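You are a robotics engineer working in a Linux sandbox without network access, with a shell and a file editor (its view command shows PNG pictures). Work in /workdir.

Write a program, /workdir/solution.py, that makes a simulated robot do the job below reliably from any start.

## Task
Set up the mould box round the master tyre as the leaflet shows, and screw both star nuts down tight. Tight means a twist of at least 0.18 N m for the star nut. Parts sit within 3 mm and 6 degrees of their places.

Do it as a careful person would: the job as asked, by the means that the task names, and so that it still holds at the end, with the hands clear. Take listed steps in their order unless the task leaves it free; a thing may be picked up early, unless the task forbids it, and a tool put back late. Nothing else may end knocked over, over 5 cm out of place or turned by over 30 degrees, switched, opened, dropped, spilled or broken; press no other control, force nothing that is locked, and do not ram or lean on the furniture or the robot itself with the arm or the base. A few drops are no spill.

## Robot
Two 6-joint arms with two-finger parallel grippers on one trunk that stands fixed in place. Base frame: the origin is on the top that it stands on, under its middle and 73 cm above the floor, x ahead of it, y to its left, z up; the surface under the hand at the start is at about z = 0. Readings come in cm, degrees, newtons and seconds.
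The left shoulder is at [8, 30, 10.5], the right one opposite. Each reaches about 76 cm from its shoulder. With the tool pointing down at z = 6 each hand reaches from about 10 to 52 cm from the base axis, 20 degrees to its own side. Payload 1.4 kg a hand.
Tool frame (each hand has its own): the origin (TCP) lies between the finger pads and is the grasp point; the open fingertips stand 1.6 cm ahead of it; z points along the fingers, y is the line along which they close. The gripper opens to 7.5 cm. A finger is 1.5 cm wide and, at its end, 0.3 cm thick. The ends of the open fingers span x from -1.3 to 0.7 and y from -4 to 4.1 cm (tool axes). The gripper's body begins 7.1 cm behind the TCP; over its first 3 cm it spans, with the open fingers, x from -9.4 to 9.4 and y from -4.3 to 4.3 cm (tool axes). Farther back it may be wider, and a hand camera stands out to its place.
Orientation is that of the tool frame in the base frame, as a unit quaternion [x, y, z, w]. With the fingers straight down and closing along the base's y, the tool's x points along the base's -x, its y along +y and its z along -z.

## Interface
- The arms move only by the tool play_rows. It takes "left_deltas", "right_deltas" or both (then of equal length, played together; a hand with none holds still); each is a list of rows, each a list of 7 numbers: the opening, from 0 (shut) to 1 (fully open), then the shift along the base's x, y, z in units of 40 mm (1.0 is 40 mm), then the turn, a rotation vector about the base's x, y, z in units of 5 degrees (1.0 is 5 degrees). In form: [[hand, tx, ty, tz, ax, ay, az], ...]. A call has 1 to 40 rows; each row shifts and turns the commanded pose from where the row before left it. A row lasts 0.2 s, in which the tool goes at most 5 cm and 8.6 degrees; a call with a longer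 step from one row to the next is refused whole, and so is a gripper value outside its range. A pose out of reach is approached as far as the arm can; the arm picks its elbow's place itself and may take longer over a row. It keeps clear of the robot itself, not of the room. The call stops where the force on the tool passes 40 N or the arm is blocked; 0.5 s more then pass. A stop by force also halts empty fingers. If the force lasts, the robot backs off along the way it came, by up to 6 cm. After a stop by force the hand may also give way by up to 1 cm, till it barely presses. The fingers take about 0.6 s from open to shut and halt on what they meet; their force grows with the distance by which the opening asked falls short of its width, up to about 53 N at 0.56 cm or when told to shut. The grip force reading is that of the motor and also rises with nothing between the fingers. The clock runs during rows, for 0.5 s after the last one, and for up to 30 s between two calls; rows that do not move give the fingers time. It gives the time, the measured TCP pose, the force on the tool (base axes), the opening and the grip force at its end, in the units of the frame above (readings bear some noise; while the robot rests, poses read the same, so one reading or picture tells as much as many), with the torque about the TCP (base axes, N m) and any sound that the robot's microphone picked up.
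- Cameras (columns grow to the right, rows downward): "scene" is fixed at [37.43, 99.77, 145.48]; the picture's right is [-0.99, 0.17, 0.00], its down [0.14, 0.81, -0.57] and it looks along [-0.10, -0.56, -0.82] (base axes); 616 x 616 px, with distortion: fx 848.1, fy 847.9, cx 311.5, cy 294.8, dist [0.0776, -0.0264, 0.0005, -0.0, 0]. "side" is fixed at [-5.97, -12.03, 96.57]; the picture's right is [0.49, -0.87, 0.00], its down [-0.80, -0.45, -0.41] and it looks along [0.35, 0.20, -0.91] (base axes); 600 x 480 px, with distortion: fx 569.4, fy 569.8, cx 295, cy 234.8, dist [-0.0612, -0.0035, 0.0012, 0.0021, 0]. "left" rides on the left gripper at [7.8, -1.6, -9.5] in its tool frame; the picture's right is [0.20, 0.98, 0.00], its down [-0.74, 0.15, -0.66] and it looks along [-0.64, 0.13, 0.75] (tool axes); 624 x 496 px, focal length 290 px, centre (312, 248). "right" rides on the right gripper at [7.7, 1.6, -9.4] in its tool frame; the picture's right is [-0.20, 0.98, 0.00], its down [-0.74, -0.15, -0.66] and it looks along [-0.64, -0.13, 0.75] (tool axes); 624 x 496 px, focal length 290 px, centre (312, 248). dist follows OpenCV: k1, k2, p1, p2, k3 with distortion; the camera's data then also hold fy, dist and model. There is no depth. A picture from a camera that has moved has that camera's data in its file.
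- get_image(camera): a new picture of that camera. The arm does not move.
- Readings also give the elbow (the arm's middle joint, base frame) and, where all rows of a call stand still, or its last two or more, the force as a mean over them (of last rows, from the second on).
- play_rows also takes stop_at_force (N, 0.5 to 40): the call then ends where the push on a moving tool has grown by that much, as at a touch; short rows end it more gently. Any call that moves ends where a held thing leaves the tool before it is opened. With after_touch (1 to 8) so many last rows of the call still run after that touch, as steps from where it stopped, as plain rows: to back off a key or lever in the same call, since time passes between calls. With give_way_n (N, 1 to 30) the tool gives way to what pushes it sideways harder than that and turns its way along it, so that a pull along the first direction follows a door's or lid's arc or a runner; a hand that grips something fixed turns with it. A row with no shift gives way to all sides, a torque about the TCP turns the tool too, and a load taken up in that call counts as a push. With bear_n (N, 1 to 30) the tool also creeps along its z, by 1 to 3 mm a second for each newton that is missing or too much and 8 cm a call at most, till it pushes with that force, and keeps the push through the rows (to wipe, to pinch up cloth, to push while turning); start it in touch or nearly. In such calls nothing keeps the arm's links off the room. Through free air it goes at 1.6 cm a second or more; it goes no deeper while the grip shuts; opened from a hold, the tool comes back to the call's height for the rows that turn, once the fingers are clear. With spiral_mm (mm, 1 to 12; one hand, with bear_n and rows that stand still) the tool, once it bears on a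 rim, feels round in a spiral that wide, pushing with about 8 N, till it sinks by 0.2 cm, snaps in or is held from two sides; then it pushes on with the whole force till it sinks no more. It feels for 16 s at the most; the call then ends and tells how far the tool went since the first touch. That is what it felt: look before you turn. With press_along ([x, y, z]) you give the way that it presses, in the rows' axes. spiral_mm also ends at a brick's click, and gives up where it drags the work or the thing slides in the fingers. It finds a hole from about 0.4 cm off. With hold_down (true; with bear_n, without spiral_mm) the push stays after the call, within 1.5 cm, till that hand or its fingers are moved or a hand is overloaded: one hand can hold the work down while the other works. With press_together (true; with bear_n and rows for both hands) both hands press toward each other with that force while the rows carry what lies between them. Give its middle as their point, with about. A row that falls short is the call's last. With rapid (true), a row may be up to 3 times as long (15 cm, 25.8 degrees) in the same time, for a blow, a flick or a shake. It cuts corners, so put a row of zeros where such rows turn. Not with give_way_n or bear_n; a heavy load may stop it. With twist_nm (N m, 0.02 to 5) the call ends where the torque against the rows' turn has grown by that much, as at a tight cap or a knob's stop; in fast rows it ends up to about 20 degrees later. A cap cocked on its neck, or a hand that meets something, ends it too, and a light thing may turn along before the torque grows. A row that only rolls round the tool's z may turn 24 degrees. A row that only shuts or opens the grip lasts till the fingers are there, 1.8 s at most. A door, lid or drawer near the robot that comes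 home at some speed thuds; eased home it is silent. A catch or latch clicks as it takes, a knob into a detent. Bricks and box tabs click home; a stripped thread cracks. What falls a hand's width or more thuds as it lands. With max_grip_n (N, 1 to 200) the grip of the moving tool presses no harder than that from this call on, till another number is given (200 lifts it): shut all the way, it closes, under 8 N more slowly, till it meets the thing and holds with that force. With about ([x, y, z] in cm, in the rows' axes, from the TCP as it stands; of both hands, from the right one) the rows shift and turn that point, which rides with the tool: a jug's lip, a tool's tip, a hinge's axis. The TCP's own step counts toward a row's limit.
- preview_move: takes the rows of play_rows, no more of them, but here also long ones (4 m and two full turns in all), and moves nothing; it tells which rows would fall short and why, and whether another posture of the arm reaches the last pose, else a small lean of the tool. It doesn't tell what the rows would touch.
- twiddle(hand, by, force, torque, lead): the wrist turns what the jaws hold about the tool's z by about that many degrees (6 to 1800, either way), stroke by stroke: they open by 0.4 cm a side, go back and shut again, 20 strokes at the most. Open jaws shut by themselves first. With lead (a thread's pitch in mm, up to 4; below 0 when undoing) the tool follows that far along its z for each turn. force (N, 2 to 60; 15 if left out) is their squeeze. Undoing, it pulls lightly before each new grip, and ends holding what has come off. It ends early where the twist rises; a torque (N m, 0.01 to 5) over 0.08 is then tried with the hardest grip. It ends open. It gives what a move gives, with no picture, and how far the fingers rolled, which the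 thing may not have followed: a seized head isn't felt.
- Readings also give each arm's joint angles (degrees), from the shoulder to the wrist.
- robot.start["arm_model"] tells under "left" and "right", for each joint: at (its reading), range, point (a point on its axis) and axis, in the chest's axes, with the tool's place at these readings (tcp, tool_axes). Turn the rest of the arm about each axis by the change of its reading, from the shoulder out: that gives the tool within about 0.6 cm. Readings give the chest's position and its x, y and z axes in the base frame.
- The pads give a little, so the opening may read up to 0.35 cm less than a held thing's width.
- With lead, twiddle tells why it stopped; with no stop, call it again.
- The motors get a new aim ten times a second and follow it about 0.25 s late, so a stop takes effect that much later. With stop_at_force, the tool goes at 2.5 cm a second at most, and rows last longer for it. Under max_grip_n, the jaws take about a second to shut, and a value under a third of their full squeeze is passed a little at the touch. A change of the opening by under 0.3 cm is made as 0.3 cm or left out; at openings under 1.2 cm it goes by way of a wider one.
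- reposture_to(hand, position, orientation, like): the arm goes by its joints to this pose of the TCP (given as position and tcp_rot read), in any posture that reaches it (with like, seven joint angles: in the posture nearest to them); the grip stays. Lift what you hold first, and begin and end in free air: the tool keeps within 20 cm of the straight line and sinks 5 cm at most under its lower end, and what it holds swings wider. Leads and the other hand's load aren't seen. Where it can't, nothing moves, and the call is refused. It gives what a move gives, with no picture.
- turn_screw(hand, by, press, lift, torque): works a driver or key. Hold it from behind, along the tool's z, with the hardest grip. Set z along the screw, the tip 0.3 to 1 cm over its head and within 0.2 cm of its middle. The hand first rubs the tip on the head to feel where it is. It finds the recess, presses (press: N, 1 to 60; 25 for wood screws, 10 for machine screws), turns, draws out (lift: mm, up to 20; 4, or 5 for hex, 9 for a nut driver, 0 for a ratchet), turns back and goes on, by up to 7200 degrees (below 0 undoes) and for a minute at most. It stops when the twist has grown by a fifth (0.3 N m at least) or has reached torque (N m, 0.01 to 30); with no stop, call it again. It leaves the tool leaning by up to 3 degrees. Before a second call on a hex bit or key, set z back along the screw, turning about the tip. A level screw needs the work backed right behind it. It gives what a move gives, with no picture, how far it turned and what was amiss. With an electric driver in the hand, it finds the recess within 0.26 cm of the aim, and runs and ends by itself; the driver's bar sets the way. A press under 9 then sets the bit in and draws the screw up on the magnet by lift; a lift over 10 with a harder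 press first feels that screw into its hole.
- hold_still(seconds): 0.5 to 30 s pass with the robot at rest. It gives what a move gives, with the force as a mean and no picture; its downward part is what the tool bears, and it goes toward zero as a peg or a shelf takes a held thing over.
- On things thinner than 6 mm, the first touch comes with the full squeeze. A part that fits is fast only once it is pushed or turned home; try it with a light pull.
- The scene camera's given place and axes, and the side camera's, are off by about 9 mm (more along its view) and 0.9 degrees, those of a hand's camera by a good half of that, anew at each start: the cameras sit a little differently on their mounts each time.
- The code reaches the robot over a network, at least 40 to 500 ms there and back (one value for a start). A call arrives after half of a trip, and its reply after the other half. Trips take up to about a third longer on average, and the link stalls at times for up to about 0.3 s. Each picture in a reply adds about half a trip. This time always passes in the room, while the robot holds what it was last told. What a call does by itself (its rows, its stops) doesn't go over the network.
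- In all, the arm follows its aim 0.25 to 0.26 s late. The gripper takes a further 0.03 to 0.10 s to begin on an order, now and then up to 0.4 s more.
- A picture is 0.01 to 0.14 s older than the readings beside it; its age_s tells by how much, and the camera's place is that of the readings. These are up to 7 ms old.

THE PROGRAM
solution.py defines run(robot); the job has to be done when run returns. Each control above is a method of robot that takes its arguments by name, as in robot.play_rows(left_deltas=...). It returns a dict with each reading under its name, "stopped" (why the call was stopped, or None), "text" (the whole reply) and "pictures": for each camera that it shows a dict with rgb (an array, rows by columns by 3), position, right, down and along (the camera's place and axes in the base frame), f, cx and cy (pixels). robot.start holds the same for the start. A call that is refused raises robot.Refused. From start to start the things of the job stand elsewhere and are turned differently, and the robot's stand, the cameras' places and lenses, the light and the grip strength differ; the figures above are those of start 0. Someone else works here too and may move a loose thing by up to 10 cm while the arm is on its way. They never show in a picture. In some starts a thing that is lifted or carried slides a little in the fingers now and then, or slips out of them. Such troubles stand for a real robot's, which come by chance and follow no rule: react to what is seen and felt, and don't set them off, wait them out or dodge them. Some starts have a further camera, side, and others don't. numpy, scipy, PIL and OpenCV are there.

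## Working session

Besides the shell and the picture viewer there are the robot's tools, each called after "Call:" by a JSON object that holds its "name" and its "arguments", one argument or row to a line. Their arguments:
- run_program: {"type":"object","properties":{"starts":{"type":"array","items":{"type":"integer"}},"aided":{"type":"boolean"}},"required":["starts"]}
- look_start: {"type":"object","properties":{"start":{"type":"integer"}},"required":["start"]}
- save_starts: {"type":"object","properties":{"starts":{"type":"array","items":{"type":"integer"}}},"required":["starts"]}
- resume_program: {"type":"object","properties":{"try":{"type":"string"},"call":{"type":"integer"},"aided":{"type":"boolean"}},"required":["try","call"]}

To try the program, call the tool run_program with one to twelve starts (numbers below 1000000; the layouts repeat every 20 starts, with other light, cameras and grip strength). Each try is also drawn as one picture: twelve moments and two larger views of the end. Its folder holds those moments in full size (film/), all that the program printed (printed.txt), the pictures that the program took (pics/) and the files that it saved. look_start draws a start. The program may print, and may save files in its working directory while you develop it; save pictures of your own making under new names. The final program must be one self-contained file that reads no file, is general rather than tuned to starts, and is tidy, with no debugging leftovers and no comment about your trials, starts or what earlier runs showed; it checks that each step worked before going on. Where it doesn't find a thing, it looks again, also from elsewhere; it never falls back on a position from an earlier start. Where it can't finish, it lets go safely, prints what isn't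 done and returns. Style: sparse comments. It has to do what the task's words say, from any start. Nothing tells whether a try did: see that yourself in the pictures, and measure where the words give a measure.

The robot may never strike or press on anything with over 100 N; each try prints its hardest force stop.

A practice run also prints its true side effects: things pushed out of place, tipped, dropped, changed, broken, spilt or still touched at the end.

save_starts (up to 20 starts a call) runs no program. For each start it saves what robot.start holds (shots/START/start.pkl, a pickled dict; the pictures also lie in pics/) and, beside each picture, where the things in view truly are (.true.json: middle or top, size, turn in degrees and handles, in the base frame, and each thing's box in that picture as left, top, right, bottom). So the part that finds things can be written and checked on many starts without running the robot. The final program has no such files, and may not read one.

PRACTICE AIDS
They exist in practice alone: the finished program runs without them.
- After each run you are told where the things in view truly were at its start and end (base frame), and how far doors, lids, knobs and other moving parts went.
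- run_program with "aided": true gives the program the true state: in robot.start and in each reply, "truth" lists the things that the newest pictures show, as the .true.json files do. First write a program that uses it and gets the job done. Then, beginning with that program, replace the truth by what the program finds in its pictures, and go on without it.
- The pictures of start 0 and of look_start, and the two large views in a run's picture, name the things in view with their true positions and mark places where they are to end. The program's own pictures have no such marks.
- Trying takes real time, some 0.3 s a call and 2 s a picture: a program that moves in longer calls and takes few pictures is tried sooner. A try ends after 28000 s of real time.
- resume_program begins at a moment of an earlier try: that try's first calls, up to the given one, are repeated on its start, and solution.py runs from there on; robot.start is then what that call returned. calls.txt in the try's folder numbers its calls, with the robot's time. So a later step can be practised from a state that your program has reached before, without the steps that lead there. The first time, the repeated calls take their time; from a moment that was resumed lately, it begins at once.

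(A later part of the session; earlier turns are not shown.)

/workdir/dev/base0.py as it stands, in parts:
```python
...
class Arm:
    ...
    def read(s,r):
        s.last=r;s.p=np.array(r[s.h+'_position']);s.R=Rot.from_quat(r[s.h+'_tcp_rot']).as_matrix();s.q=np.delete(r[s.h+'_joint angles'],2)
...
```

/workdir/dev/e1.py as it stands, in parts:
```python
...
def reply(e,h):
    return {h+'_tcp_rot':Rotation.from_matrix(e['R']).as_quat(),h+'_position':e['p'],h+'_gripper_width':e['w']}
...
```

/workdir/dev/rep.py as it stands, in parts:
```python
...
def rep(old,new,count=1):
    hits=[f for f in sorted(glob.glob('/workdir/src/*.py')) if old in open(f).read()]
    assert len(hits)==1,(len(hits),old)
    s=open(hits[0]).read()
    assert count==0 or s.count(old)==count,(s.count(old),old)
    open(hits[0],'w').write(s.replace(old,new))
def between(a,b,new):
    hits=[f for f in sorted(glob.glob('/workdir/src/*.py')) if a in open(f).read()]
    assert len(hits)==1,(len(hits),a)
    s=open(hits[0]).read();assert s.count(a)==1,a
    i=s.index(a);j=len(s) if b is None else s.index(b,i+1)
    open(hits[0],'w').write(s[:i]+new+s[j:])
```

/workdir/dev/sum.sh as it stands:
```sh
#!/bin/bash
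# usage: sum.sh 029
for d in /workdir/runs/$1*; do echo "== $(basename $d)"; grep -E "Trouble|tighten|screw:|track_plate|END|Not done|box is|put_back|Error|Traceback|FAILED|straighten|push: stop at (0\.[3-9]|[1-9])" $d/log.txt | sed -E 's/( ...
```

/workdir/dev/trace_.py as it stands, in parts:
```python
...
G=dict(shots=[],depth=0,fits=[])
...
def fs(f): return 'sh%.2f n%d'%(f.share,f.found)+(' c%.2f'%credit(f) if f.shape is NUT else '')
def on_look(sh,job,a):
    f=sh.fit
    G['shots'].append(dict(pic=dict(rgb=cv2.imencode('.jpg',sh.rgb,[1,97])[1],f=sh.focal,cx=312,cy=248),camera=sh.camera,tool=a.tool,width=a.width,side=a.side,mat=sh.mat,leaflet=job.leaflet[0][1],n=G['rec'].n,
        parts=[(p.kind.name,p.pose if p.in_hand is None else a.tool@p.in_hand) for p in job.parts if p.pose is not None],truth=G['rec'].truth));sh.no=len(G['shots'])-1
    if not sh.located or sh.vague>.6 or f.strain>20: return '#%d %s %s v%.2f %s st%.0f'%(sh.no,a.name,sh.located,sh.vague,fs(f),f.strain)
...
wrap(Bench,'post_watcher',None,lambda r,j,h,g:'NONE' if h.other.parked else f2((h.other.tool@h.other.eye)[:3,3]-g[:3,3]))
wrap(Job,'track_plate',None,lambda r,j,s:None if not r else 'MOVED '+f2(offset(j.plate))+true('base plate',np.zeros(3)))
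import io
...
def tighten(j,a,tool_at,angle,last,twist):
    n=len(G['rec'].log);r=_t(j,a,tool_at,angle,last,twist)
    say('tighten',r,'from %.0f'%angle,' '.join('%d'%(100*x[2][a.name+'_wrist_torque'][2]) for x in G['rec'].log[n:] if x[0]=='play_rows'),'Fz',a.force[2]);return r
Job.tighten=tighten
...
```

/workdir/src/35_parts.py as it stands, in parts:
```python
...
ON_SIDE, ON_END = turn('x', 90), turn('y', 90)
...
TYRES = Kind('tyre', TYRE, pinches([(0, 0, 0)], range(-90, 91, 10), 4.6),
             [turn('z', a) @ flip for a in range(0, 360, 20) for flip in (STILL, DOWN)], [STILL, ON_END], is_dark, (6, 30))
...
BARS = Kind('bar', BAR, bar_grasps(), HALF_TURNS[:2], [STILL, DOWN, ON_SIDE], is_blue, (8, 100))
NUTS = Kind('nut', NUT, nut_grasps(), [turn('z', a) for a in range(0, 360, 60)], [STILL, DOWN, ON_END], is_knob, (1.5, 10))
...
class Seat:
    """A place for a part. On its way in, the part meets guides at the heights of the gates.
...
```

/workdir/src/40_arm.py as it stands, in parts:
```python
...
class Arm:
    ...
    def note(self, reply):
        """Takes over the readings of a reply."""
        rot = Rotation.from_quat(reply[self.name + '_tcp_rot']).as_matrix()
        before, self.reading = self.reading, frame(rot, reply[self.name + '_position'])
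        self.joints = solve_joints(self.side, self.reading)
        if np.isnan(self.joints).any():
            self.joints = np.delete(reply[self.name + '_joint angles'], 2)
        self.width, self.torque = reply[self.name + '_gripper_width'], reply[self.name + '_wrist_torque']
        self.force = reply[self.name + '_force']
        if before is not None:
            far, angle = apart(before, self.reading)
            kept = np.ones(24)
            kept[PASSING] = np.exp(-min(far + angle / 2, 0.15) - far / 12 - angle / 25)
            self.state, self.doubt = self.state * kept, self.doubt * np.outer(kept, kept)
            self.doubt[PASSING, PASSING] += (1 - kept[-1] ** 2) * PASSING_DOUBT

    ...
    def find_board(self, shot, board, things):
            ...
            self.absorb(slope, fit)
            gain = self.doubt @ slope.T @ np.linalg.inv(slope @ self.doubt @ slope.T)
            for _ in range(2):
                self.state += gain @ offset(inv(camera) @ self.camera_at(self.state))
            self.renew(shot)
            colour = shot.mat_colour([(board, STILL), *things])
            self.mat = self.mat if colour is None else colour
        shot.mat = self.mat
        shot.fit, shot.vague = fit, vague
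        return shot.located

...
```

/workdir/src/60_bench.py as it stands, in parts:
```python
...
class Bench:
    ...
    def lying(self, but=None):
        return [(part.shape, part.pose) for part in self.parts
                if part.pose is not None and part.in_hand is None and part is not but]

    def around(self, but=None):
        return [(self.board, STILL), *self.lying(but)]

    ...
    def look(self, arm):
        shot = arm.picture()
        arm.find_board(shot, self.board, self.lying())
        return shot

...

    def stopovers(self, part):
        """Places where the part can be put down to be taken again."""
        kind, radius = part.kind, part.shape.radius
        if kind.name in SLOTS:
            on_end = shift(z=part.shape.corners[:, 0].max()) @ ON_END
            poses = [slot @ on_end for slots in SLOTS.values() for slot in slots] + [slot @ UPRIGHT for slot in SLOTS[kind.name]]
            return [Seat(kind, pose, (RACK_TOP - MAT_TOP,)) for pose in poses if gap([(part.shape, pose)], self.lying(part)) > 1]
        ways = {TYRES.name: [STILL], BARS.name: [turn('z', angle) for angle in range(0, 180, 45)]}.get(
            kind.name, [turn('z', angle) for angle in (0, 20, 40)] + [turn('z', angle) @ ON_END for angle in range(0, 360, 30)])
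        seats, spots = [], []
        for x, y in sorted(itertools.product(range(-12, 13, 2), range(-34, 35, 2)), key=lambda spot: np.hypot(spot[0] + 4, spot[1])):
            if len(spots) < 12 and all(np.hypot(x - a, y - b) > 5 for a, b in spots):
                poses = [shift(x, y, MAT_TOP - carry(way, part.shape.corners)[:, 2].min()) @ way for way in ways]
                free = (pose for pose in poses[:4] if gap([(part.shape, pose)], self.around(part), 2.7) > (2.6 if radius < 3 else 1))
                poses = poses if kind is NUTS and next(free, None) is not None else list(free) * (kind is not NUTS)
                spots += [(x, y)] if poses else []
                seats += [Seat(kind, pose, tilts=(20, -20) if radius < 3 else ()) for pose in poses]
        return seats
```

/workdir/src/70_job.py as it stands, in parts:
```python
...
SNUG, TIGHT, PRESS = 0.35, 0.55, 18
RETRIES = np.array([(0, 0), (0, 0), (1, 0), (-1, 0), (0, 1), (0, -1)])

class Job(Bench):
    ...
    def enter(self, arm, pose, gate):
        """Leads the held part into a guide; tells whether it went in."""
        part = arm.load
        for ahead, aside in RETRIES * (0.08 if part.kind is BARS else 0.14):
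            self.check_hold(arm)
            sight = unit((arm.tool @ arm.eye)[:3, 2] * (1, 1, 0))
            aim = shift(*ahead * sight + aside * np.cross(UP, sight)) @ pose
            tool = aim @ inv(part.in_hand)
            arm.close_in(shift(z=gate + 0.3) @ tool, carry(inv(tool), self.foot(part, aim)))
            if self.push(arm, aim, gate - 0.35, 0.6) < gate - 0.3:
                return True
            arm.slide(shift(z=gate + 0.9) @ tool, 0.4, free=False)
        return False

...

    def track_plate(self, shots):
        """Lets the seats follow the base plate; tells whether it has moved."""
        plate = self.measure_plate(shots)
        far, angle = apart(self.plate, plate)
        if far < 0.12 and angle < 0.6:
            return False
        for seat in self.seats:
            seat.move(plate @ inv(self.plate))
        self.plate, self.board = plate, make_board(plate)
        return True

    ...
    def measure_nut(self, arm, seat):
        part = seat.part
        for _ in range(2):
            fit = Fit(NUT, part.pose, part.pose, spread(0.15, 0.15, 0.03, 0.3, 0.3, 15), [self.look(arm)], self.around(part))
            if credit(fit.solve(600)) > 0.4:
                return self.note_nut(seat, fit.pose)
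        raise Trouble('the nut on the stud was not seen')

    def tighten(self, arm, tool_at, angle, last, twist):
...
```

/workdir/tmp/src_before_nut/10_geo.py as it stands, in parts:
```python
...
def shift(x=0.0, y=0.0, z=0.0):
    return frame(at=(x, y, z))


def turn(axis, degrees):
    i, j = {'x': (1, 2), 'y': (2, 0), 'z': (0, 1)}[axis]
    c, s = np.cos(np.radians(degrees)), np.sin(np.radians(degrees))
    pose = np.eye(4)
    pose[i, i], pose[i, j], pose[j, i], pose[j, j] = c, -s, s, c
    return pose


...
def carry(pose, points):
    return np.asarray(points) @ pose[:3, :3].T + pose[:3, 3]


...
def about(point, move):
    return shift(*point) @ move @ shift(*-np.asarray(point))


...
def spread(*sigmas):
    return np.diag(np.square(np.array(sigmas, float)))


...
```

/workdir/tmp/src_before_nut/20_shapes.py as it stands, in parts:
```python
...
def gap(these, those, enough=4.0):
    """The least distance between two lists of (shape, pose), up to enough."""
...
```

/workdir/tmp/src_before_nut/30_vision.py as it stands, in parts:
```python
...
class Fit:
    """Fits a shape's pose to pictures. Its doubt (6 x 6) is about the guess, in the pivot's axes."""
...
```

```bash
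cd /workdir; dev/sum.sh 029 125 24
```

```text
== 029_start103
 73 121s push: stop at 1.20 (want 1.00) err (-0.01 0.04 1.20 -0.18 0.10 0.02) 
 493 652s screw: turned1109 twist0.00 
 686 942s tighten True from 26 .. 31 37 32 32 30 38 43 Fz 18.3
 691 947s screw: turned2188 twist0.35 
 806 1112s tighten True from 266 .. 34 28 42 21 43 56 75 Fz 14.0
 811 1118s screw: turned2170 twist0.55 
 835 1149s tighten True from 25 34 53 70 Fz 17.9
 840 1155s screw: turned2198 twist0.55 
The box is built and both nuts are tight.
 847 1172s END real 1469s
== 029_start108
 373 585s push: stop at 0.65 (want 0.35) err (0.01 -0.01 0.65 -0.00 -0.12 -0.15) 
 454 745s screw: turned1138 twist0.00 
 652 1087s tighten True from 296 .. 26 30 28 39 27 38 40 Fz 18.3
 657 1094s screw: turned2199 twist0.35 
 764 1278s tighten True from 302 .. 28 23 40 26 34 65 76 Fz 16.5
 769 1284s screw: turned2164 twist0.55 
 785 1307s tighten True from 304 49 81 Fz 13.7
 790 1314s screw: turned2209 twist0.55 
The box is built and both nuts are tight.
 796 1328s END real 1703s
== 029_start110
 481 772s screw: turned1076 twist0.00 
 682 1123s tighten True from 19 .. 36 31 23 36 35 36 36 Fz 17.9
 687 1130s screw: turned2207 twist0.35 
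 852 1394s tighten True from 280 .. 44 37 44 45 37 45 70 Fz 18.8
 857 1402s screw: turned2205 twist0.55 
 879 1438s tighten True from -2 54 60 70 Fz 19.6
 884 1445s screw: turned2217 twist0.55 
The box is built and both nuts are tight.
 890 1459s END real 1887s
== 029_start112
 211 373s push: stop at 0.64 (want 0.45) err (-0.01 0.07 0.65 0.03 -0.13 0.06) 
 335 561s push: stop at 0.79 (want 0.43) err (0.13 0.07 0.79 -0.29 -0.33 0.18) 
 489 833s screw: turned1094 twist0.00 
 735 1269s tighten True from -14 21 25 23 32 32 43 36 Fz 15.6
 740 1276s screw: turned2190 twist0.35 
 744 1283s track_plate: MOVED (-0.35 -0.14 -0.01 -0.00 -0.00 -2.74)T yaw-93 tilt0 
 889 1539s tighten True from 333 .. 34 37 35 41 52 63 99 Fz 15.6
 894 1547s screw: turned2197 twist0.55 
 917 1588s tighten True from 39 23 52 60 82 Fz 15.6
 922 1595s screw: turned2200 twist0.55 
The box is built and both nuts are tight.
 928 1609s END real 2090s
== 029_start115
 264 373s push: stop at 0.69 (want 0.45) err (0.08 -0.06 0.69 -0.11 -0.14 -0.16) 
 321 450s push: stop at 0.77 (want 0.43) err (0.05 -0.05 0.77 0.22 -0.16 -0.03) 
 330 459s push: stop at 0.80 (want 0.43) err (0.01 -0.01 0.80 -0.10 0.12 -0.07) 
 339 468s push: stop at 0.76 (want 0.43) err (0.06 0.05 0.76 0.44 -0.16 -0.01) 
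 350 478s push: stop at 0.77 (want 0.43) err (0.00 -0.01 0.77 0.12 -0.02 -0.07) 
 502 709s screw: turned1081 twist0.00 
 698 1024s tighten True from 318 .. 34 31 31 38 32 36 41 Fz 17.7
 703 1031s screw: turned2215 twist0.35 
 826 1225s tighten True from 321 24 52 68 Fz 14.7
 831 1231s screw: turned2180 twist0.55 
 852 1260s tighten True from 280 38 54 72 Fz 14.3
 857 1266s screw: turned2225 twist0.55 
The box is built and both nuts are tight.
 863 1279s END real 1660s
== 029_start116
 470 701s screw: turned1087 twist0.00 
 712 1073s tighten True from 273 .. 36 30 30 36 31 38 41 Fz 17.5
 717 1079s screw: turned2207 twist0.35 
 837 1267s tighten True from 321 38 46 55 77 Fz 16.2
 842 1274s screw: turned2179 twist0.55 
 862 1302s tighten True from 263 42 54 66 Fz 18.1
 867 1309s screw: turned2217 twist0.55 
The box is built and both nuts are tight.
 873 1321s END real 1704s
== 029_start118
Trouble: the tyre is not where it was
 482 650s screw: turned1113 twist0.00 
 679 938s tighten True from 36 .. 28 28 24 32 31 37 38 Fz 16.5
 684 944s screw: turned2201 twist0.35 
 803 1105s tighten True from 275 .. 28 33 36 28 34 45 66 Fz 14.4
 808 1111s screw: turned2179 twist0.55 
 833 1144s tighten True from 45 6 30 49 53 82 Fz 17.5
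 838 1150s screw: turned2211 twist0.55 
The box is built and both nuts are tight.
 844 1164s END real 1526s
== 029_start119
 261 372s push: stop at 0.78 (want 0.45) err (-0.03 0.12 0.79 0.30 -0.23 -0.00) 
 289 406s straighten (-3.70 0.00 4.30) yaw90 tilt0.0
 371 515s push: stop at 1.80 (want 1.60) err (-0.05 0.07 1.81 0.55 0.14 0.12) 
 479 694s screw: turned1100 twist0.00 
 688 1019s tighten True from 36 .. 32 36 35 39 32 38 37 Fz 16.5
 693 1026s screw: turned2192 twist0.35 
 801 1196s tighten True from 261 .. 28 27 42 44 28 60 67 Fz 14.9
 806 1203s screw: turned2165 twist0.55 
 810 1211s track_plate: MOVED (0.02 0.02 -0.00 0.00 -0.00 -0.69)T yaw-91 tilt0 
 828 1240s tighten True from 35 52 70 Fz 15.1
 833 1246s screw: turned2202 twist0.55 
The box is built and both nuts are tight.
 839 1259s END real 1582s
```

```bash
cd /workdir; sed -n '/^ 49[0-9].* screw (/,/^ 744/p' runs/029_start112/log.txt | cut -c1-175 | head -40; sed -n '/place bar/,/take nut/p' runs/029_start115/log.txt | cut -c1-175 | head -20
```

```text
 493  842s  screw (0.00 -7.20 8.90) yaw0 tilt0.0(3240.0, 0.35)
 493  842s   plan_strokes: right lean10 40..-135 
 496  853s   measure_nut: #94 turned0 tz0.00 (-0.01 -7.21 8.90) yaw-161 tilt0.0 TRUE (0.00 -7.20 8.90) yaw-10 tilt0 
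 501  858s   measure_nut: #95 turned0 tz-0.02 (0.01 -7.22 8.90) yaw-160 tilt0.0 TRUE (0.00 -7.20 8.90) yaw-10 tilt0 
 510  875s   measure_nut: #96 turned154 tz0.05 (-0.04 -7.11 8.86) yaw45 tilt0.0 TRUE (0.00 -7.20 8.80) yaw-164 tilt0 
 522  896s   measure_nut: #97 turned273 tz0.08 (-0.08 -7.11 8.82) yaw-75 tilt0.0 TRUE (-0.10 -7.20 8.80) yaw76 tilt0 
 530  913s   look: #98 right True v0.91 sh0.94 n327 st0 
 530  913s   measure_nut: #98 turned392 tz0.05 (-0.08 -7.12 8.79) yaw169 tilt0.0 TRUE (-0.10 -7.20 8.80) yaw-43 tilt0 
 540  932s   measure_nut: #99 turned515 tz0.12 (-0.09 -7.12 8.76) yaw44 tilt0.0 TRUE (-0.10 -7.20 8.70) yaw-164 tilt0 
 548  949s   measure_nut: #100 turned633 tz0.10 (-0.08 -7.12 8.72) yaw-75 tilt0.0 TRUE (-0.10 -7.20 8.70) yaw76 tilt0 
 556  966s   look: #101 right False v0.91 sh0.62 n309 st0 
 556  966s   measure_nut: #101 turned752 tz0.12 (-0.16 -7.13 8.69) yaw164 tilt0.0 TRUE (-0.10 -7.20 8.70) yaw-43 tilt0 
 564  983s   look: #102 right False v0.91 sh0.59 n303 st0 
 564  983s   measure_nut: #102 turned870 tz0.08 (-0.24 -7.15 8.66) yaw49 tilt0.0 TRUE (-0.10 -7.20 8.60) yaw-162 tilt0 
 571 1000s   look: #103 right False v0.91 sh0.54 n303 st0 
 571 1000s   measure_nut: #103 turned992 tz0.09 (-0.24 -7.15 8.62) yaw-77 tilt0.0 TRUE (-0.20 -7.20 8.60) yaw76 tilt0 
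 578 1015s   look: #104 right False v0.91 sh0.57 n302 st0 
 578 1015s   measure_nut: #104 turned1109 tz0.10 (-0.34 -7.14 8.59) yaw166 tilt0.0 TRUE (-0.20 -7.20 8.60) yaw-42 tilt0 
 585 1032s   look: #105 right False v0.91 sh0.56 n295 st0 
 585 1032s   measure_nut: #105 turned1229 tz0.11 (-0.35 -7.19 8.56) yaw44 tilt0.0 TRUE (-0.30 -7.20 8.50) yaw-163 tilt0 
 594 1050s   look: #106 right False v0.91 sh0.55 n302 st0 
 594 1050s   measure_nut: #106 turned1346 tz0.05 (-0.41 -7.18 8.53) yaw-74 tilt0.0 TRUE (-0.30 -7.30 8.50) yaw78 tilt0 
 601 1066s   look: #107 right False v0.91 sh0.54 n308 st0 
 601 1066s   measure_nut: #107 turned1466 tz0.07 (-0.44 -7.16 8.49) yaw165 tilt0.0 TRUE (-0.30 -7.30 8.50) yaw-43 tilt0 
 613 1087s   look: #108 right False v0.91 sh0.54 n295 st0 
 613 1087s   measure_nut: #108 turned1584 tz0.09 (-0.54 -7.14 8.46) yaw46 tilt0.0 TRUE (-0.40 -7.30 8.40) yaw-163 tilt0 
 623 1106s   look: #109 right False v0.91 sh0.53 n298 st0 
 623 1106s   measure_nut: #109 turned1704 tz0.10 (-0.59 -7.19 8.43) yaw-75 tilt0.0 TRUE (-0.50 -7.30 8.40) yaw76 tilt0 
 630 1122s   look: #110 right False v0.91 sh0.50 n294 st0 
 630 1122s   measure_nut: #110 turned1822 tz0.11 (-0.65 -7.16 8.39) yaw164 tilt0.0 TRUE (-0.50 -7.30 8.40) yaw-43 tilt0 
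 639 1140s   look: #111 right False v0.91 sh0.50 n295 st0 
 639 1140s   measure_nut: #111 turned1940 tz0.05 (-0.65 -7.24 8.36) yaw47 tilt0.0 TRUE (-0.60 -7.30 8.30) yaw-163 tilt0 
 654 1165s   tighten False from -113 6 7 8 7 7 6 7 10 9 3 7 Fz 14.8
 657 1169s   look: #112 right False v0.91 sh0.45 n300 st0 
 657 1169s   measure_nut: #112 turned2061 tz0.07 (-0.65 -7.29 8.33) yaw-75 tilt0.0 TRUE (-0.60 -7.30 8.30) yaw77 tilt0 
 720 1246s   tighten False from -15 8 11 6 7 8 7 10 5 11 9 8 7 9 13 7 4 10 10 7 9 7 8 11 5 11 9 13 10 13 10 10 14 11 17 13 16 13 17 13 18 12 26 25 17 31 20 21 24 25 27 26 28 2
 723 1250s   look: #113 right False v0.91 sh0.44 n297 st0 
 723 1250s   measure_nut: #113 turned2179 tz0.29 (-0.77 -7.25 8.30) yaw166 tilt0.0 TRUE (-0.70 -7.30 8.30) yaw-43 tilt0 
 735 1269s   tighten True from -14 21 25 23 32 32 43 36 Fz 15.6
 740 1276s  screw: turned2190 twist0.35 [575.6s]
 301  425s  place bar
 303  432s   check_hold: #64 sh0.83 n174/sh0.83 n174 (-0.01 0.01 -0.00 0.01 0.00 0.09) (-0.13 -0.02 10.71) yaw-90 tilt0.6 TRUE (-0.10 0.00 10.75) yaw90 tilt1 
 306  435s   check_hold: #65 sh0.82 n174/sh0.82 n173 (0.00 0.01 -0.00 0.03 0.03 0.09) (-0.02 -0.09 9.57) yaw-90 tilt0.1 TRUE (0.00 -0.10 9.55) yaw90 tilt0 
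 313  442s   check_hold: #66 sh0.83 n175/sh0.83 n173 (0.00 0.01 -0.00 -0.00 0.08 0.05) (-0.02 0.04 8.38) yaw-90 tilt0.1 TRUE (0.00 0.10 8.45) yaw90 tilt0 
 321  450s   push: stop at 0.77 (want 0.43) err (0.05 -0.05 0.77 0.22 -0.16 -0.03) [7.7s]
 323  452s   check_hold: #67 sh0.83 n172/sh0.83 n172 (0.00 0.01 -0.00 0.02 -0.04 0.04) (-0.04 0.05 8.34) yaw-90 tilt0.1 TRUE (0.00 0.10 8.35) yaw90 tilt0 
 330  459s   push: stop at 0.80 (want 0.43) err (0.01 -0.01 0.80 -0.10 0.12 -0.07) [5.6s]
 332  460s   check_hold: #68 sh0.80 n162/sh0.92 n176 (0.00 0.01 0.00 0.00 -0.06 0.04) (-0.05 0.05 7.97) yaw-90 tilt0.2 TRUE (0.00 0.10 7.95) yaw90 tilt0 
 339  468s   push: stop at 0.76 (want 0.43) err (0.06 0.05 0.76 0.44 -0.16 -0.01) [4.6s]
 341  469s   check_hold: #69 sh0.81 n171/sh0.81 n172 (-0.00 0.01 -0.00 0.01 -0.15 0.09) (0.06 -0.04 8.70) yaw-90 tilt0.4 TRUE (0.00 0.00 8.75) yaw90 tilt0 
 350  478s   push: stop at 0.77 (want 0.43) err (0.00 -0.01 0.77 0.12 -0.02 -0.07) [4.0s]
 352  480s   check_hold: #70 sh0.83 n171/sh0.83 n170 (0.00 0.01 0.00 -0.02 -0.04 0.04) (-0.05 0.06 8.12) yaw-90 tilt0.4 TRUE (0.00 0.10 8.15) yaw90 tilt0 
 365  493s   push: stop at -0.05 (want -0.30) err (0.00 0.05 -0.05 0.09 -0.06 0.40) [7.5s]
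 368  497s  inspect 
 372  503s      bar #71,72 sh0.97 n518/sh0.97 n519  (0.01 0.08 6.73) yaw91 tilt0.1 TRUE (0.00 0.10 6.75) yaw91 tilt0
 372  503s  first_move: nut left w2.4 lean10/10 -> (0.00 7.20 8.90) yaw-100 tilt0.0 checks4 
 372  503s  take nut
```

View /workdir/runs/027_start6/film.png

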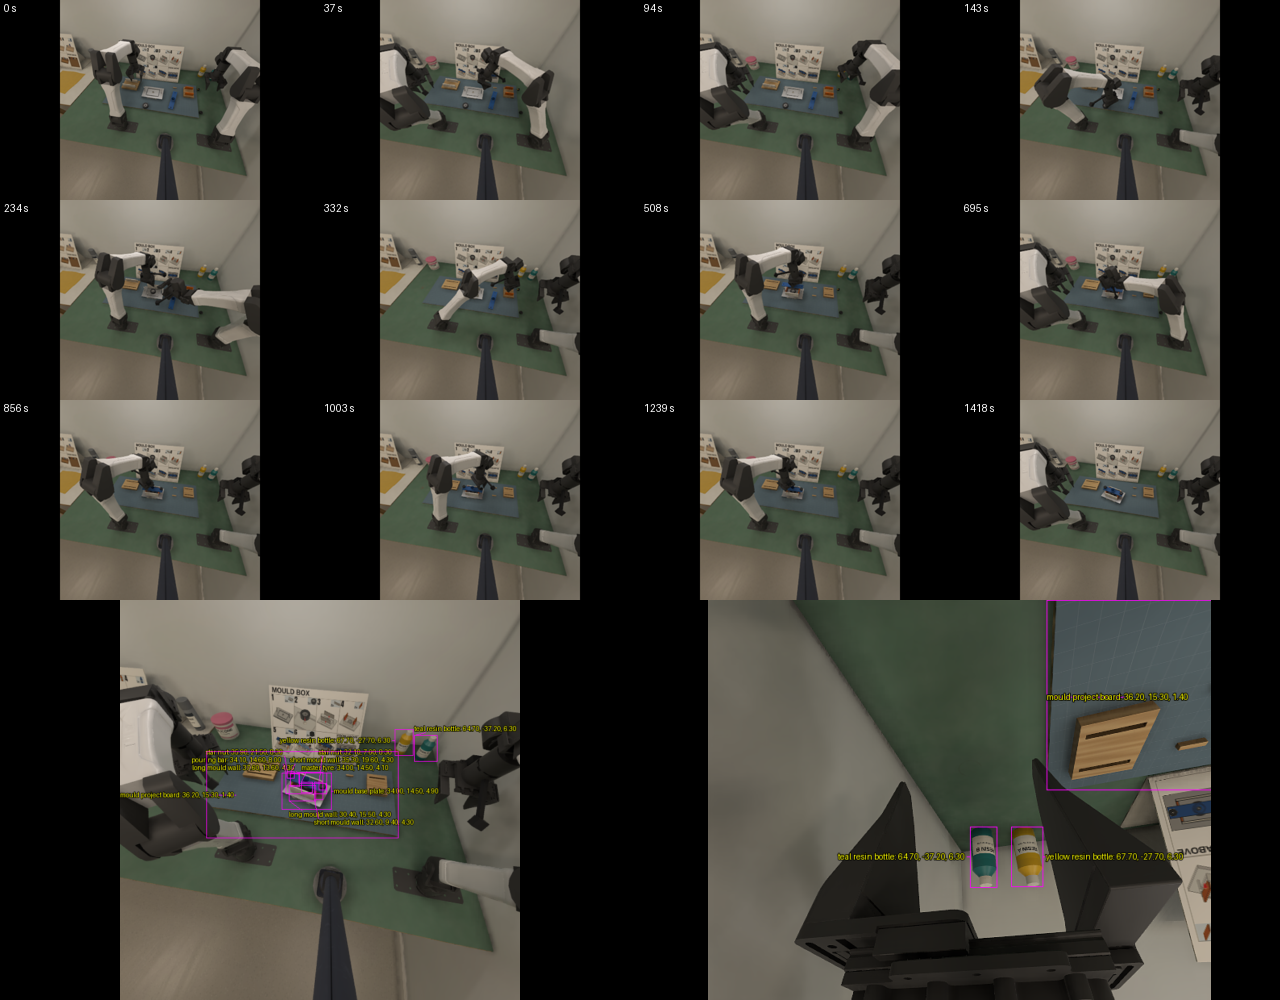

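```bash
cd /workdir/dev; cat > /tmp/e.py <<'EOF'
from rep import *
rep('''    def track_plate(self, shots):''','''    def track_plate(self, shots, slack=0.12):''')
rep("if far < 0.12 and angle < 0.6:","if far < slack and angle < 5 * slack:")
rep('''        for _ in range(2):
            fit = Fit(NUT, part.pose, part.pose, spread(0.15, 0.15, 0.03, 0.3, 0.3, 15), [self.look(arm)], self.around(part))
''','''        for _ in range(2):
            shot = self.look(arm)
            if not shot.located and self.track_plate([shot], 0.02):
                shot = self.look(arm)
            fit = Fit(NUT, part.pose, part.pose, spread(0.15, 0.15, 0.03, 0.3, 0.3, 15), [shot], self.around(part))
''')
rep("RETRIES = np.array([(0, 0), (0, 0), (1, 0), (-1, 0), (0, 1), (0, -1)])","RETRIES = np.array([(0, 0, 0), (0, 0, 1), (0, 0, -1), (1, 0, 0), (-1, 0, 0), (0, 1, 0), (0, -1, 0), (0, 0, 0)])")
rep("        for ahead, aside in RETRIES * (0.08 if part.kind is BARS else 0.14):","        size = 0.08 if part.kind is BARS else 0.14\n        for ahead, aside, yaw in RETRIES * (size, size, 0.4):")
rep("aim = shift(*ahead * sight + aside * np.cross(UP, sight)) @ pose","aim = shift(*ahead * sight + aside * np.cross(UP, sight)) @ about(pose[:3, 3], turn('z', yaw)) @ pose")
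rep("        shot.fit, shot.vague = fit, vague\n","")
rep("        self.force = reply[self.name + '_force']\n","")
between('''    def stopovers(self, part):''',None,'''    def stopovers(self, part):
        """Places where the part can be put down to be taken again."""
        kind = part.kind
        if kind.name in SLOTS:
            on_end = shift(z=part.shape.corners[:, 0].max()) @ ON_END
            poses = [slot @ on_end for slots in SLOTS.values() for slot in slots] + [slot @ UPRIGHT for slot in SLOTS[kind.name]]
            return [Seat(kind, pose, (RACK_TOP - MAT_TOP,)) for pose in poses if gap([(part.shape, pose)], self.lying(part)) > 1]
        ways, room, tilts = [turn('z', angle) for angle in range(0, 180, 45)], 1.0, ()
        if kind is TYRES:
            ways, room, tilts = [STILL], 2.6, (20, -20)
        elif kind is NUTS:
            ways = [turn('z', angle) for angle in (0, 20, 40)] + [turn('z', angle) @ ON_END for angle in range(0, 360, 30)]
            room, tilts = 2.6, (20, -20)
        seats, spots = [], []
        for x, y in sorted(itertools.product(range(-12, 13, 2), range(-34, 35, 2)), key=lambda spot: np.hypot(spot[0] + 4, spot[1])):
            if len(spots) < 12 and all(np.hypot(x - a, y - b) > 5 for a, b in spots):
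                poses = [shift(x, y, MAT_TOP - carry(way, part.shape.corners)[:, 2].min()) @ way for way in ways]
                free = [pose for pose in poses[:4] if gap([(part.shape, pose)], self.around(part), 2.7) > room]
                if free:
                    spots.append((x, y))
                    seats += [Seat(kind, pose, tilts=tilts) for pose in (poses if kind is NUTS else free)]
        return seats


''')
EOF
PYTHONPATH=. python /tmp/e.py; python - <<'EOF'
s=open('trace_.py').read()
s=s.replace("    f=sh.fit\n","    f=G['boardfit'];sh.vague=np.sqrt(np.trace(f.doubt[:3,:3])+.12*np.trace(f.doubt[3:,3:]))\n")
s=s.replace("def on_look(","_solve=Fit.solve\ndef solve_(s,*a,**k): G['boardfit']=s;return _solve(s,*a,**k)\nFit.solve=solve_\ndef on_look(")
s=s.replace("'Fz',a.force[2])","'Fz',[x for x in G['rec'].log if x[0]=='play_rows'][-1][2][a.name+'_force'][2])")
s=s.replace("lambda r,j,s:None if not r else 'MOVED '","lambda r,j,s,*k:None if not r else 'MOVED '")
open('trace_.py','w').write(s)
EOF
python -c "
from trace_ import *
print(TYRE.radius,NUT.radius,BAR.radius)"; cat ../src/20_shapes.py ../src/30_vision.py; sed -n '1,/^def bar_grasps/p' ../src/35_parts.py
```

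```text
2.4496571677629606 1.5699292302562342 8.694026685029211
# ---------------------------------------------------------------- shapes

def box(half_x, half_y, low, high, x=0.0, y=0.0):
    return np.array(list(itertools.product((x - half_x, x + half_x), (y - half_y, y + half_y), (low, high))))


def ring(radius, z, x=0.0, y=0.0, count=24):
    a = 2 * np.pi * np.arange(count) / count
    radius = radius * 2 / (1 + np.cos(np.pi / count))
    return np.c_[x + radius * np.cos(a), y + radius * np.sin(a), np.full(count, z)]


def rod(radius, low, high, x=0.0, y=0.0, count=24):
    return np.r_[ring(radius, low, x, y, count), ring(radius, high, x, y, count)]


def along(a, b, step):
    count = max(1, round(np.linalg.norm(b - a) / step))
    return np.c_[a + np.outer((np.arange(count) + 0.5) / count, b - a), np.tile(unit(b - a), (count, 1))]


PLAIN, TONED, RULED = 0, 1, 2


def outline(corners, step, kind=PLAIN, facing=1):
    """Marks round a level polygon: point, direction, surface normal, outward direction, kind."""
    marks = np.vstack([along(a, b, step) for a, b in zip(corners, np.roll(corners, -1, 0))])
    normal = np.tile((0.0, 0, facing), (len(marks), 1))
    return np.c_[marks, normal, np.cross(marks[:, 3:], (0, 0, 1)), np.full(len(marks), kind)]


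def oblong(half_x, half_y, z, x=0.0, y=0.0):
    return box(half_x, half_y, z, z, x, y)[[0, 4, 6, 2]]


class Shape:
    """Convex blocks with marks on their faces.

    The edges of the drawn blocks are looked for in pictures, the solid ones only hide and
    obstruct. tone is the change of colour on crossing the outline inward.
    """

    def __init__(self, drawn=(), solid=(), marks=(), tone=None, step=0.2, grain=0.6, sunk=0.02, rims=TONED, sharp=0.5):
        hulls = [ConvexHull(block) for block in (*drawn, *solid)]
        faces = [np.unique(hull.equations.round(5), axis=0) for hull in hulls]
        self.blocks = [hull.points[hull.vertices] for hull in hulls]
        self.planes = np.vstack(faces)
        self.starts = np.cumsum([0] + [len(f) for f in faces[:-1]])
        self.marks, self.sunk = np.vstack([np.zeros((0, 13)), *marks]), sunk
        self.tone = None if tone is None else unit(np.array(tone, np.float32))
        self.rims, self.sharp = PLAIN if tone is None else rims, sharp
        edges = np.vstack([np.zeros((0, 12)), *(self._edges(hull, step) for hull in hulls[:len(drawn)])])
        wedge = 0.01 * unit(edges[:, 6:9] - edges[:, 9:12])
        bare = np.minimum(self.depth(edges[:, :3] + wedge), self.depth(edges[:, :3] - wedge)) > 1e-5
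        self.edges = edges[bare]
        points = np.vstack([*self.blocks, *(self._edges(hull, grain)[:, :3] for hull in hulls)])
        self.points = points[np.unique(np.round(points * 3 / grain), axis=0, return_index=True)[1]]
        self.corners = points[ConvexHull(np.vstack(self.blocks)).vertices]
        self.middle = (points.min(0) + points.max(0)) / 2
        self.radius = np.linalg.norm(points - self.middle, axis=1).max()

    @staticmethod
    def _edges(hull, step):
        rows, normals = [], hull.equations[:, :3]
        for i, corners in enumerate(hull.simplices):
            for k, j in enumerate(hull.neighbors[i]):
                if j > i and normals[i] @ normals[j] < 0.9999:
                    line = along(*hull.points[np.delete(corners, k)], step)
                    rows.append(np.c_[line, np.tile(np.r_[normals[i], normals[j]], (len(line), 1))])
        return np.vstack(rows)

    def depth(self, points):
        """How far points lie outside, at the least; below zero inside."""
        heights = points @ self.planes[:, :3].T + self.planes[:, 3]
        return np.maximum.reduceat(heights, self.starts, axis=1).min(1, initial=np.inf)

    def first_hit(self, eye, points, pad=0.0):
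        """Where the rays from the eye meet the shape, as a share of the way to the points."""
        slope = (points - eye) @ self.planes[:, :3].T
        with np.errstate(divide='ignore', invalid='ignore'):
            share = (pad - self.planes[:, 3] - self.planes[:, :3] @ eye) / slope
        enter = np.maximum.reduceat(np.where(slope < 0, share, -np.inf), self.starts, axis=1)
        leave = np.minimum.reduceat(np.where(slope >= 0, share, np.inf), self.starts, axis=1)
        return np.where((enter < leave) & (enter > 0), enter, np.inf).min(1, initial=np.inf)

    def seen_from(self, eye):
        """Visible edges as rows of point, direction, outward direction and kind."""
        point, first, second = self.edges[:, :3], self.edges[:, 6:9], self.edges[:, 9:12]
        sight = unit(eye - point)
        a, b = (first * sight).sum(1), (second * sight).sum(1)
        rim = (a > 0) != (b > 0)
        crease = (np.minimum(a, b) > 0.12) & ((first * second).sum(1) < self.sharp)
        edges = np.c_[self.edges[:, :6], unit(first + second), rim * self.rims][rim | crease]
        marks = self.marks[(unit(eye - self.marks[:, :3]) * self.marks[:, 6:9]).sum(1) > 0.2]
        hit = self.first_hit(eye, edges[:, :3] + 0.04 * edges[:, 6:9])
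        edges[hit < np.inf, 9] = PLAIN
        clear = self.first_hit(eye, marks[:, :3] + self.sunk * marks[:, 6:9]) > 0.998
        return np.r_[edges[hit > 0.998], np.delete(marks[clear], (6, 7, 8), 1)]


def gap(these, those, enough=4.0):
    """The least distance between two lists of (shape, pose), up to enough."""
    least = enough
    for (a, at_a), (b, at_b) in itertools.product(these, those):
        b_in_a = inv(at_a) @ at_b
        if np.linalg.norm(carry(b_in_a, b.middle) - a.middle) < a.radius + b.radius + least:
            for one, other, move in ((a, b, b_in_a), (b, a, inv(b_in_a))):
                points = carry(move, other.points)
                near = np.linalg.norm(points - one.middle, axis=1) < one.radius + max(least, 0)
                if near.any():
                    least = min(least, one.depth(points[near]).min())
    return least


# ---------------------------------------------------------------- seeing

class Shot:
    """A picture, the camera's pose and the parts of the robot that block the view."""

    def __init__(self, picture, camera, blockers):
        self.rgb = np.asarray(picture['rgb'])
        self.focal, self.centre = picture['f'], np.array([picture['cx'], picture['cy']]) - 0.5
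        self.size = np.array(self.rgb.shape[1::-1])
        self.camera, self.blockers, self.located, self.mat = camera, blockers, False, None
        level = np.median(self.rgb[:self.size[1] // 2, :, 1]) + 5
        self.image = cv2.GaussianBlur(self.rgb.astype(np.float32) * np.float32(100 / level), (0, 0), 0.7)

    def project(self, points):
        local = carry(inv(self.camera), points)
        return local[..., :2] / np.maximum(local[..., 2:], 0.3) * self.focal + self.centre

    def meet(self, pixel, height):
        """Where the ray through a pixel comes down to a height."""
        ray = self.camera[:3, :3] @ np.r_[(pixel - self.centre) / self.focal, 1]
        return self.camera[:3, 3] + ray * (height - self.camera[2, 3]) / ray[2] if ray[2] < -0.2 else None

    def inside(self, pixels, border=3):
        return ((pixels > border) & (pixels < self.size - 1 - border)).all(-1)

    def sample(self, pixels, image=None):
        pixels = pixels.astype(np.float32)
        return cv2.remap(self.image if image is None else image, pixels[..., 0], pixels[..., 1],
                         cv2.INTER_LINEAR, borderMode=cv2.BORDER_REPLICATE)

    def unhidden(self, points, things, pad=0.08):
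        clear, eye = np.ones(len(points), bool), self.camera[:3, 3]
        for shape, pose in things:
            back = inv(pose)
            start, ends = carry(back, eye), carry(back, points)
            rays = unit(ends - start)
            aside = np.linalg.norm(np.cross(rays, shape.middle - start), axis=1)
            near = clear & (aside < shape.radius + pad)
            if near.any():
                clear[near] = shape.first_hit(start, ends[near] - 2.5 * pad * rays[near], pad) > 1
        return clear

    def mat_colour(self, things):
        points = np.array([(x, y, MAT_TOP + 0.05) for x in range(-15, 16, 2) for y in range(-37, 38, 2)])
        points = points[self.inside(self.project(points))]
        points = points[self.unhidden(points, [*things, *self.blockers], 0.4)]
        return np.median(self.sample(self.project(points)[None], self.rgb)[0], 0) if len(points) > 25 else None

    def hues(self):
        """Red, blue and brightness against the mat's colour."""
        ratio = np.log((cv2.GaussianBlur(self.rgb.astype(np.float32), (0, 0), 0.8) + 2) / (self.mat + 2))
        return ratio[..., 0] - ratio[..., 1], ratio[..., 2] - ratio[..., 1], ratio.mean(2)

    def cover(self, things, grow=3):
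        """The pixels that the things take up."""
        mask = np.zeros(self.rgb.shape[:2], np.uint8)
        for shape, pose in things:
            for block in shape.blocks:
                points = carry(pose, block)
                depth = carry(inv(self.camera), points)[:, 2] - 0.5
                front, back = points[depth > 0, None], points[depth <= 0]
                share = depth[depth > 0, None] / (depth[depth > 0, None] - depth[depth <= 0])
                points = np.r_[front[:, 0], (front + share[..., None] * (back - front)).reshape(-1, 3)]
                if len(points):
                    cv2.fillConvexPoly(mask, cv2.convexHull(self.project(points).round().astype(np.int32)), 1)
        return cv2.dilate(mask, np.ones((2 * grow + 1,) * 2, np.uint8)) > 0

    def edges(self, shape, pose, things):
        """The edges of the shape that show in this picture, in its own frame."""
        edges = shape.seen_from(carry(inv(pose), self.camera[:3, 3]))
        edges = edges[self.inside(self.project(carry(pose, edges[:, :3])))]
        return edges[self.unhidden(carry(pose, edges[:, :3]), [*things, *self.blockers])]

    def normals(self, edges, pose):
        points = carry(pose, edges[:, :3])
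        pixels = self.project(points)
        run = unit(self.project(points + 0.01 * edges[:, 3:6] @ pose[:3, :3].T) - pixels)
        normal = run[:, ::-1] * (1, -1)
        outward = self.project(points + 0.01 * edges[:, 6:9] @ pose[:3, :3].T) - pixels
        return pixels, normal * np.where((outward * normal).sum(1) < 0, -1, 1)[:, None]

    def match(self, edges, pose, tone, reach):
        """Searches across each edge; gives the pixel found, the normal and whether there was one."""
        pixels, normal = self.normals(edges, pose)
        steps = np.arange(-reach - 2.5, reach + 2.6, 0.5)
        lines = pixels[:, None] + steps[:, None] * normal[:, None]
        run = (normal[:, ::-1] * (1, -1))[:, None]
        colour = sum(self.sample(lines + k * run) for k in (-1.2, 0, 1.2)) / 3
        change = colour[:, 3:-5] - colour[:, 5:-3]
        strength = np.linalg.norm(change, axis=2)
        least = np.full(len(edges), 4.0)
        if tone is not None:
            strength[(edges[:, 9:] == TONED) & (change @ tone < 0.15 * strength)] = 0
        ruled = edges[:, 9] == RULED
        if ruled.any():
            grey = sum(self.sample(lines[ruled] + k * run[ruled]) for k in np.arange(-6, 6.1, 1.2)).mean(2) / 11
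            strength[ruled] = (grey[:, 4:-4] - np.maximum(grey[:, 8:], grey[:, :-8])) * (np.ptp(grey, axis=1) < 18)[:, None]
            least[ruled] = 0.9 if reach < 5 else np.inf
        a, b, c, steps = strength[:, :-2], strength[:, 1:-1], strength[:, 2:], steps[5:-5]
        merit = ((b > a) & (b >= c)) * np.sqrt(np.maximum(b, 0)) * np.exp(-0.6 * (steps / reach) ** 2)
        best = np.arange(len(edges)), merit.argmax(1)
        across = steps[best[1]] + 0.25 * (a[best] - c[best]) / np.minimum(a[best] - 2 * b[best] + c[best], -1e-6)
        return pixels + across[:, None] * normal, normal, (merit[best] > 0) & (b[best] > least)


class Fit:
    """Fits a shape's pose to pictures. Its doubt (6 x 6) is about the guess, in the pivot's axes."""

    def __init__(self, shape, guess, pivot, doubt, shots, things=()):
        self.shape, self.pivot, self.doubt, self.shots, self.things = shape, pivot, doubt, shots, things
        self.anchor = inv(pivot) @ guess

    def pose_at(self, step):
        return self.pivot @ nudge(step) @ self.anchor

    def scatter(self, count, blur, keep=4):
        """Tries many poses within the doubt and gives the steps whose outline suits best."""
        shot, random = self.shots[0], np.random.default_rng(len(self.shots[0].rgb) + count)
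        guess = self.pose_at(np.zeros(6))
        edges = self.shape.seen_from(carry(inv(guess), shot.camera[:3, 3]))
        toned = self.shape.tone is not None
        edges = edges[edges[:, 9] == (TONED if toned else PLAIN)]
        edges = edges[::max(1, len(edges) // 80)]
        if len(edges) < 10:
            return []
        points = carry(self.anchor, edges[:, :3])
        ahead = points + 0.02 * edges[:, 3:6] @ self.anchor[:3, :3].T
        pixels, normal = shot.normals(edges, guess)
        run = shot.project(carry(self.pivot, ahead)) - pixels
        sense = np.sign((run[:, ::-1] * (1, -1) * normal).sum(1))
        grey = shot.image @ (self.shape.tone if toned else np.float32((0.3, 0.5, 0.8)))
        free = ~shot.cover(shot.blockers)
        free[[0, -1]], free[:, [0, -1]] = False, False
        slopes = np.dstack([cv2.Sobel(grey, cv2.CV_32F, *d) * free for d in ((1, 0), (0, 1))]) / 8
        root = np.linalg.cholesky(self.doubt)
        draws, scale = random.standard_normal((count, 6)), 0.3 * (300 / count) ** 0.2
        for width in (blur, blur * 0.7, blur * 0.5, blur * 0.3):
            field = cv2.GaussianBlur(slopes, (0, 0), width) * free[..., None] * np.float32(2.5 * width)
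            steps, merit = draws @ root.T, []
            for some in np.array_split(steps, len(steps) // 2000 + 1):
                rots = Rotation.from_rotvec(some[:, 3:], degrees=True).as_matrix().transpose(0, 2, 1)
                here, there = (shot.project(carry(self.pivot, p @ rots + some[:, None, :3])) for p in (points, ahead))
                slope = (shot.sample(here, field) * unit(there - here)[..., ::-1] * (-1, 1)).sum(2) * sense
                merit.append(((slope if toned else abs(slope)) / (abs(slope) + 35)).mean(1))
            order = np.argsort(0.002 * np.square(draws).sum(1) - np.concatenate(merit))
            draws = np.repeat(draws[order[:30]], 25, 0)
            draws, scale = draws + scale * random.standard_normal(draws.shape), scale * 0.55
        chosen, outlines = [], []
        for step in steps[order[:300]]:
            pixels = shot.project(carry(self.pivot @ nudge(step), points))
            if len(chosen) < keep and all(abs(pixels - other).mean() > blur / 2 for other in outlines):
                chosen.append(step)
                outlines.append(pixels)
        return chosen

    def refine(self, step, reaches):
        """Gives the step, its doubt, the share of the outline that was found and how much was."""
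        stiffness = np.linalg.inv(self.doubt)
        share, found, total = 0.0, 0, stiffness
        self.judged = 0
        for turn_no, reach in enumerate(reaches):
            pose = self.pose_at(step)
            if turn_no % 2 == 0:
                visible = [(shot, shot.edges(self.shape, pose, self.things)) for shot in self.shots]
            matches = [(shot, edges, *shot.match(edges, pose, self.shape.tone, reach))
                       for shot, edges in visible if len(edges)]
            if not matches:
                break
            good = np.concatenate([match[4] for match in matches])
            kinds = np.concatenate([match[1][:, 9] for match in matches])
            for scale in (reach / 2, reach / 3, reach / 4):
                slope, miss = (np.concatenate(part) for part in zip(*(self._misses(step, *m[:4]) for m in matches)))
                weight = good / (1 + (miss / scale) ** 2) ** 2 / (0.4 + scale) ** 2
                total = stiffness + slope.T @ (slope * weight[:, None])
                step = step - np.linalg.solve(total, stiffness @ step + slope.T @ (weight * miss))
            hits = good & (abs(miss) < 1.0)
            judged = kinds == (PLAIN if self.shape.tone is None else TONED)
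            share, found, self.judged = hits[judged].sum() / (judged.sum() + 3), int(hits.sum()), judged.sum()
        return step, np.linalg.inv(total), share, found

    def _misses(self, step, shot, edges, pixels, normal):
        arms = carry(self.anchor, edges[:, :3]) @ nudge(step)[:3, :3].T
        view = inv(shot.camera) @ self.pivot
        local = carry(view, arms + step[:3])
        flat = local[:, :2] / local[:, 2:]
        pull = np.c_[normal, -(normal * flat).sum(1)] * shot.focal / local[:, 2:] @ view[:3, :3]
        miss = ((flat * shot.focal + shot.centre - pixels) * normal).sum(1)
        return np.c_[pull, np.radians(np.cross(arms, pull))], miss

    def solve(self, count=0, blur=4.0, reaches=(5, 3.5, 2.5, 2, 1.5)):
        """With a count, that many poses are tried first."""
        starts = [np.zeros(6)] + (self.scatter(count, blur) if count else [])
        results = [self.refine(start, reaches) for start in starts]
        strain = [result[0] @ np.linalg.solve(self.doubt, result[0]) for result in results]
        best = np.argmax([result[3] * np.exp(-s / 200) for result, s in zip(results, strain)])
        self.step, self.left, self.share, self.found = results[best]
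        self.pose, self.strain = self.pose_at(self.step), strain[best]
        return self




# ---------------------------------------------------------------- kinds of parts

Grasp = collections.namedtuple('Grasp', 'pose width cost')
# twins: turns that leave the shape as it is; rests: ways in which it lies; area: its range in a picture, in cm2
Kind = collections.namedtuple('Kind', 'name shape grasps twins rests colour area')
ON_SIDE, ON_END = turn('x', 90), turn('y', 90)
HALF_TURNS = [STILL, turn('z', 180), turn('x', 180), DOWN]


def pinches(spots, leans, width, axes=STILL, reach=0.56, floor=-np.inf):
    """Grasps along the y of axes. The fingers reach past spots of x, z and cost, but not below the floor."""
    grasps = []
    for (x, z, cost), lean in itertools.product(spots, leans):
        pose = shift(x, 0, z) @ pointing(0, lean) @ shift(z=reach - FINGER_TIP[0][0])
        lowest = carry(pose, FINGERS[1].corners)[:, 2].min()
        grasps.append(Grasp(axes @ shift(z=max(0, floor - lowest)) @ pose, width, cost))
    return grasps


def wall_grasps(half):
    faces = [(x, WALL_HEIGHT / 2 - depth, abs(x) / 2 + 1.5 * (1.4 - depth))
             for x in (0, 0.8, -0.8, 1.4, -1.4, half - 1.3, 1.3 - half) for depth in (1.4, 1.0, 0.65)]
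    rims = [(x, 0, 1 + abs(x) / 4) for x in (0, half / 2, -half / 2, half - 1.2, 1.2 - half)]
    return pinches(faces, range(-60, 61, 10), 0.6) + pinches(rims, range(-40, 41, 10), 4.8, ON_SIDE, floor=-0.22)


def nut_grasps():
    return [grasp for width, axes, cost in ((2.42, turn('z', 90), 0), (2.69, STILL, 1.5))
            for reach in (0.56, 0.15)
            for grasp in pinches([(0, 0.22, cost + 2 * (0.56 - reach))], range(-180, 180, 10), width, axes, reach)]


def bar_grasps():
```

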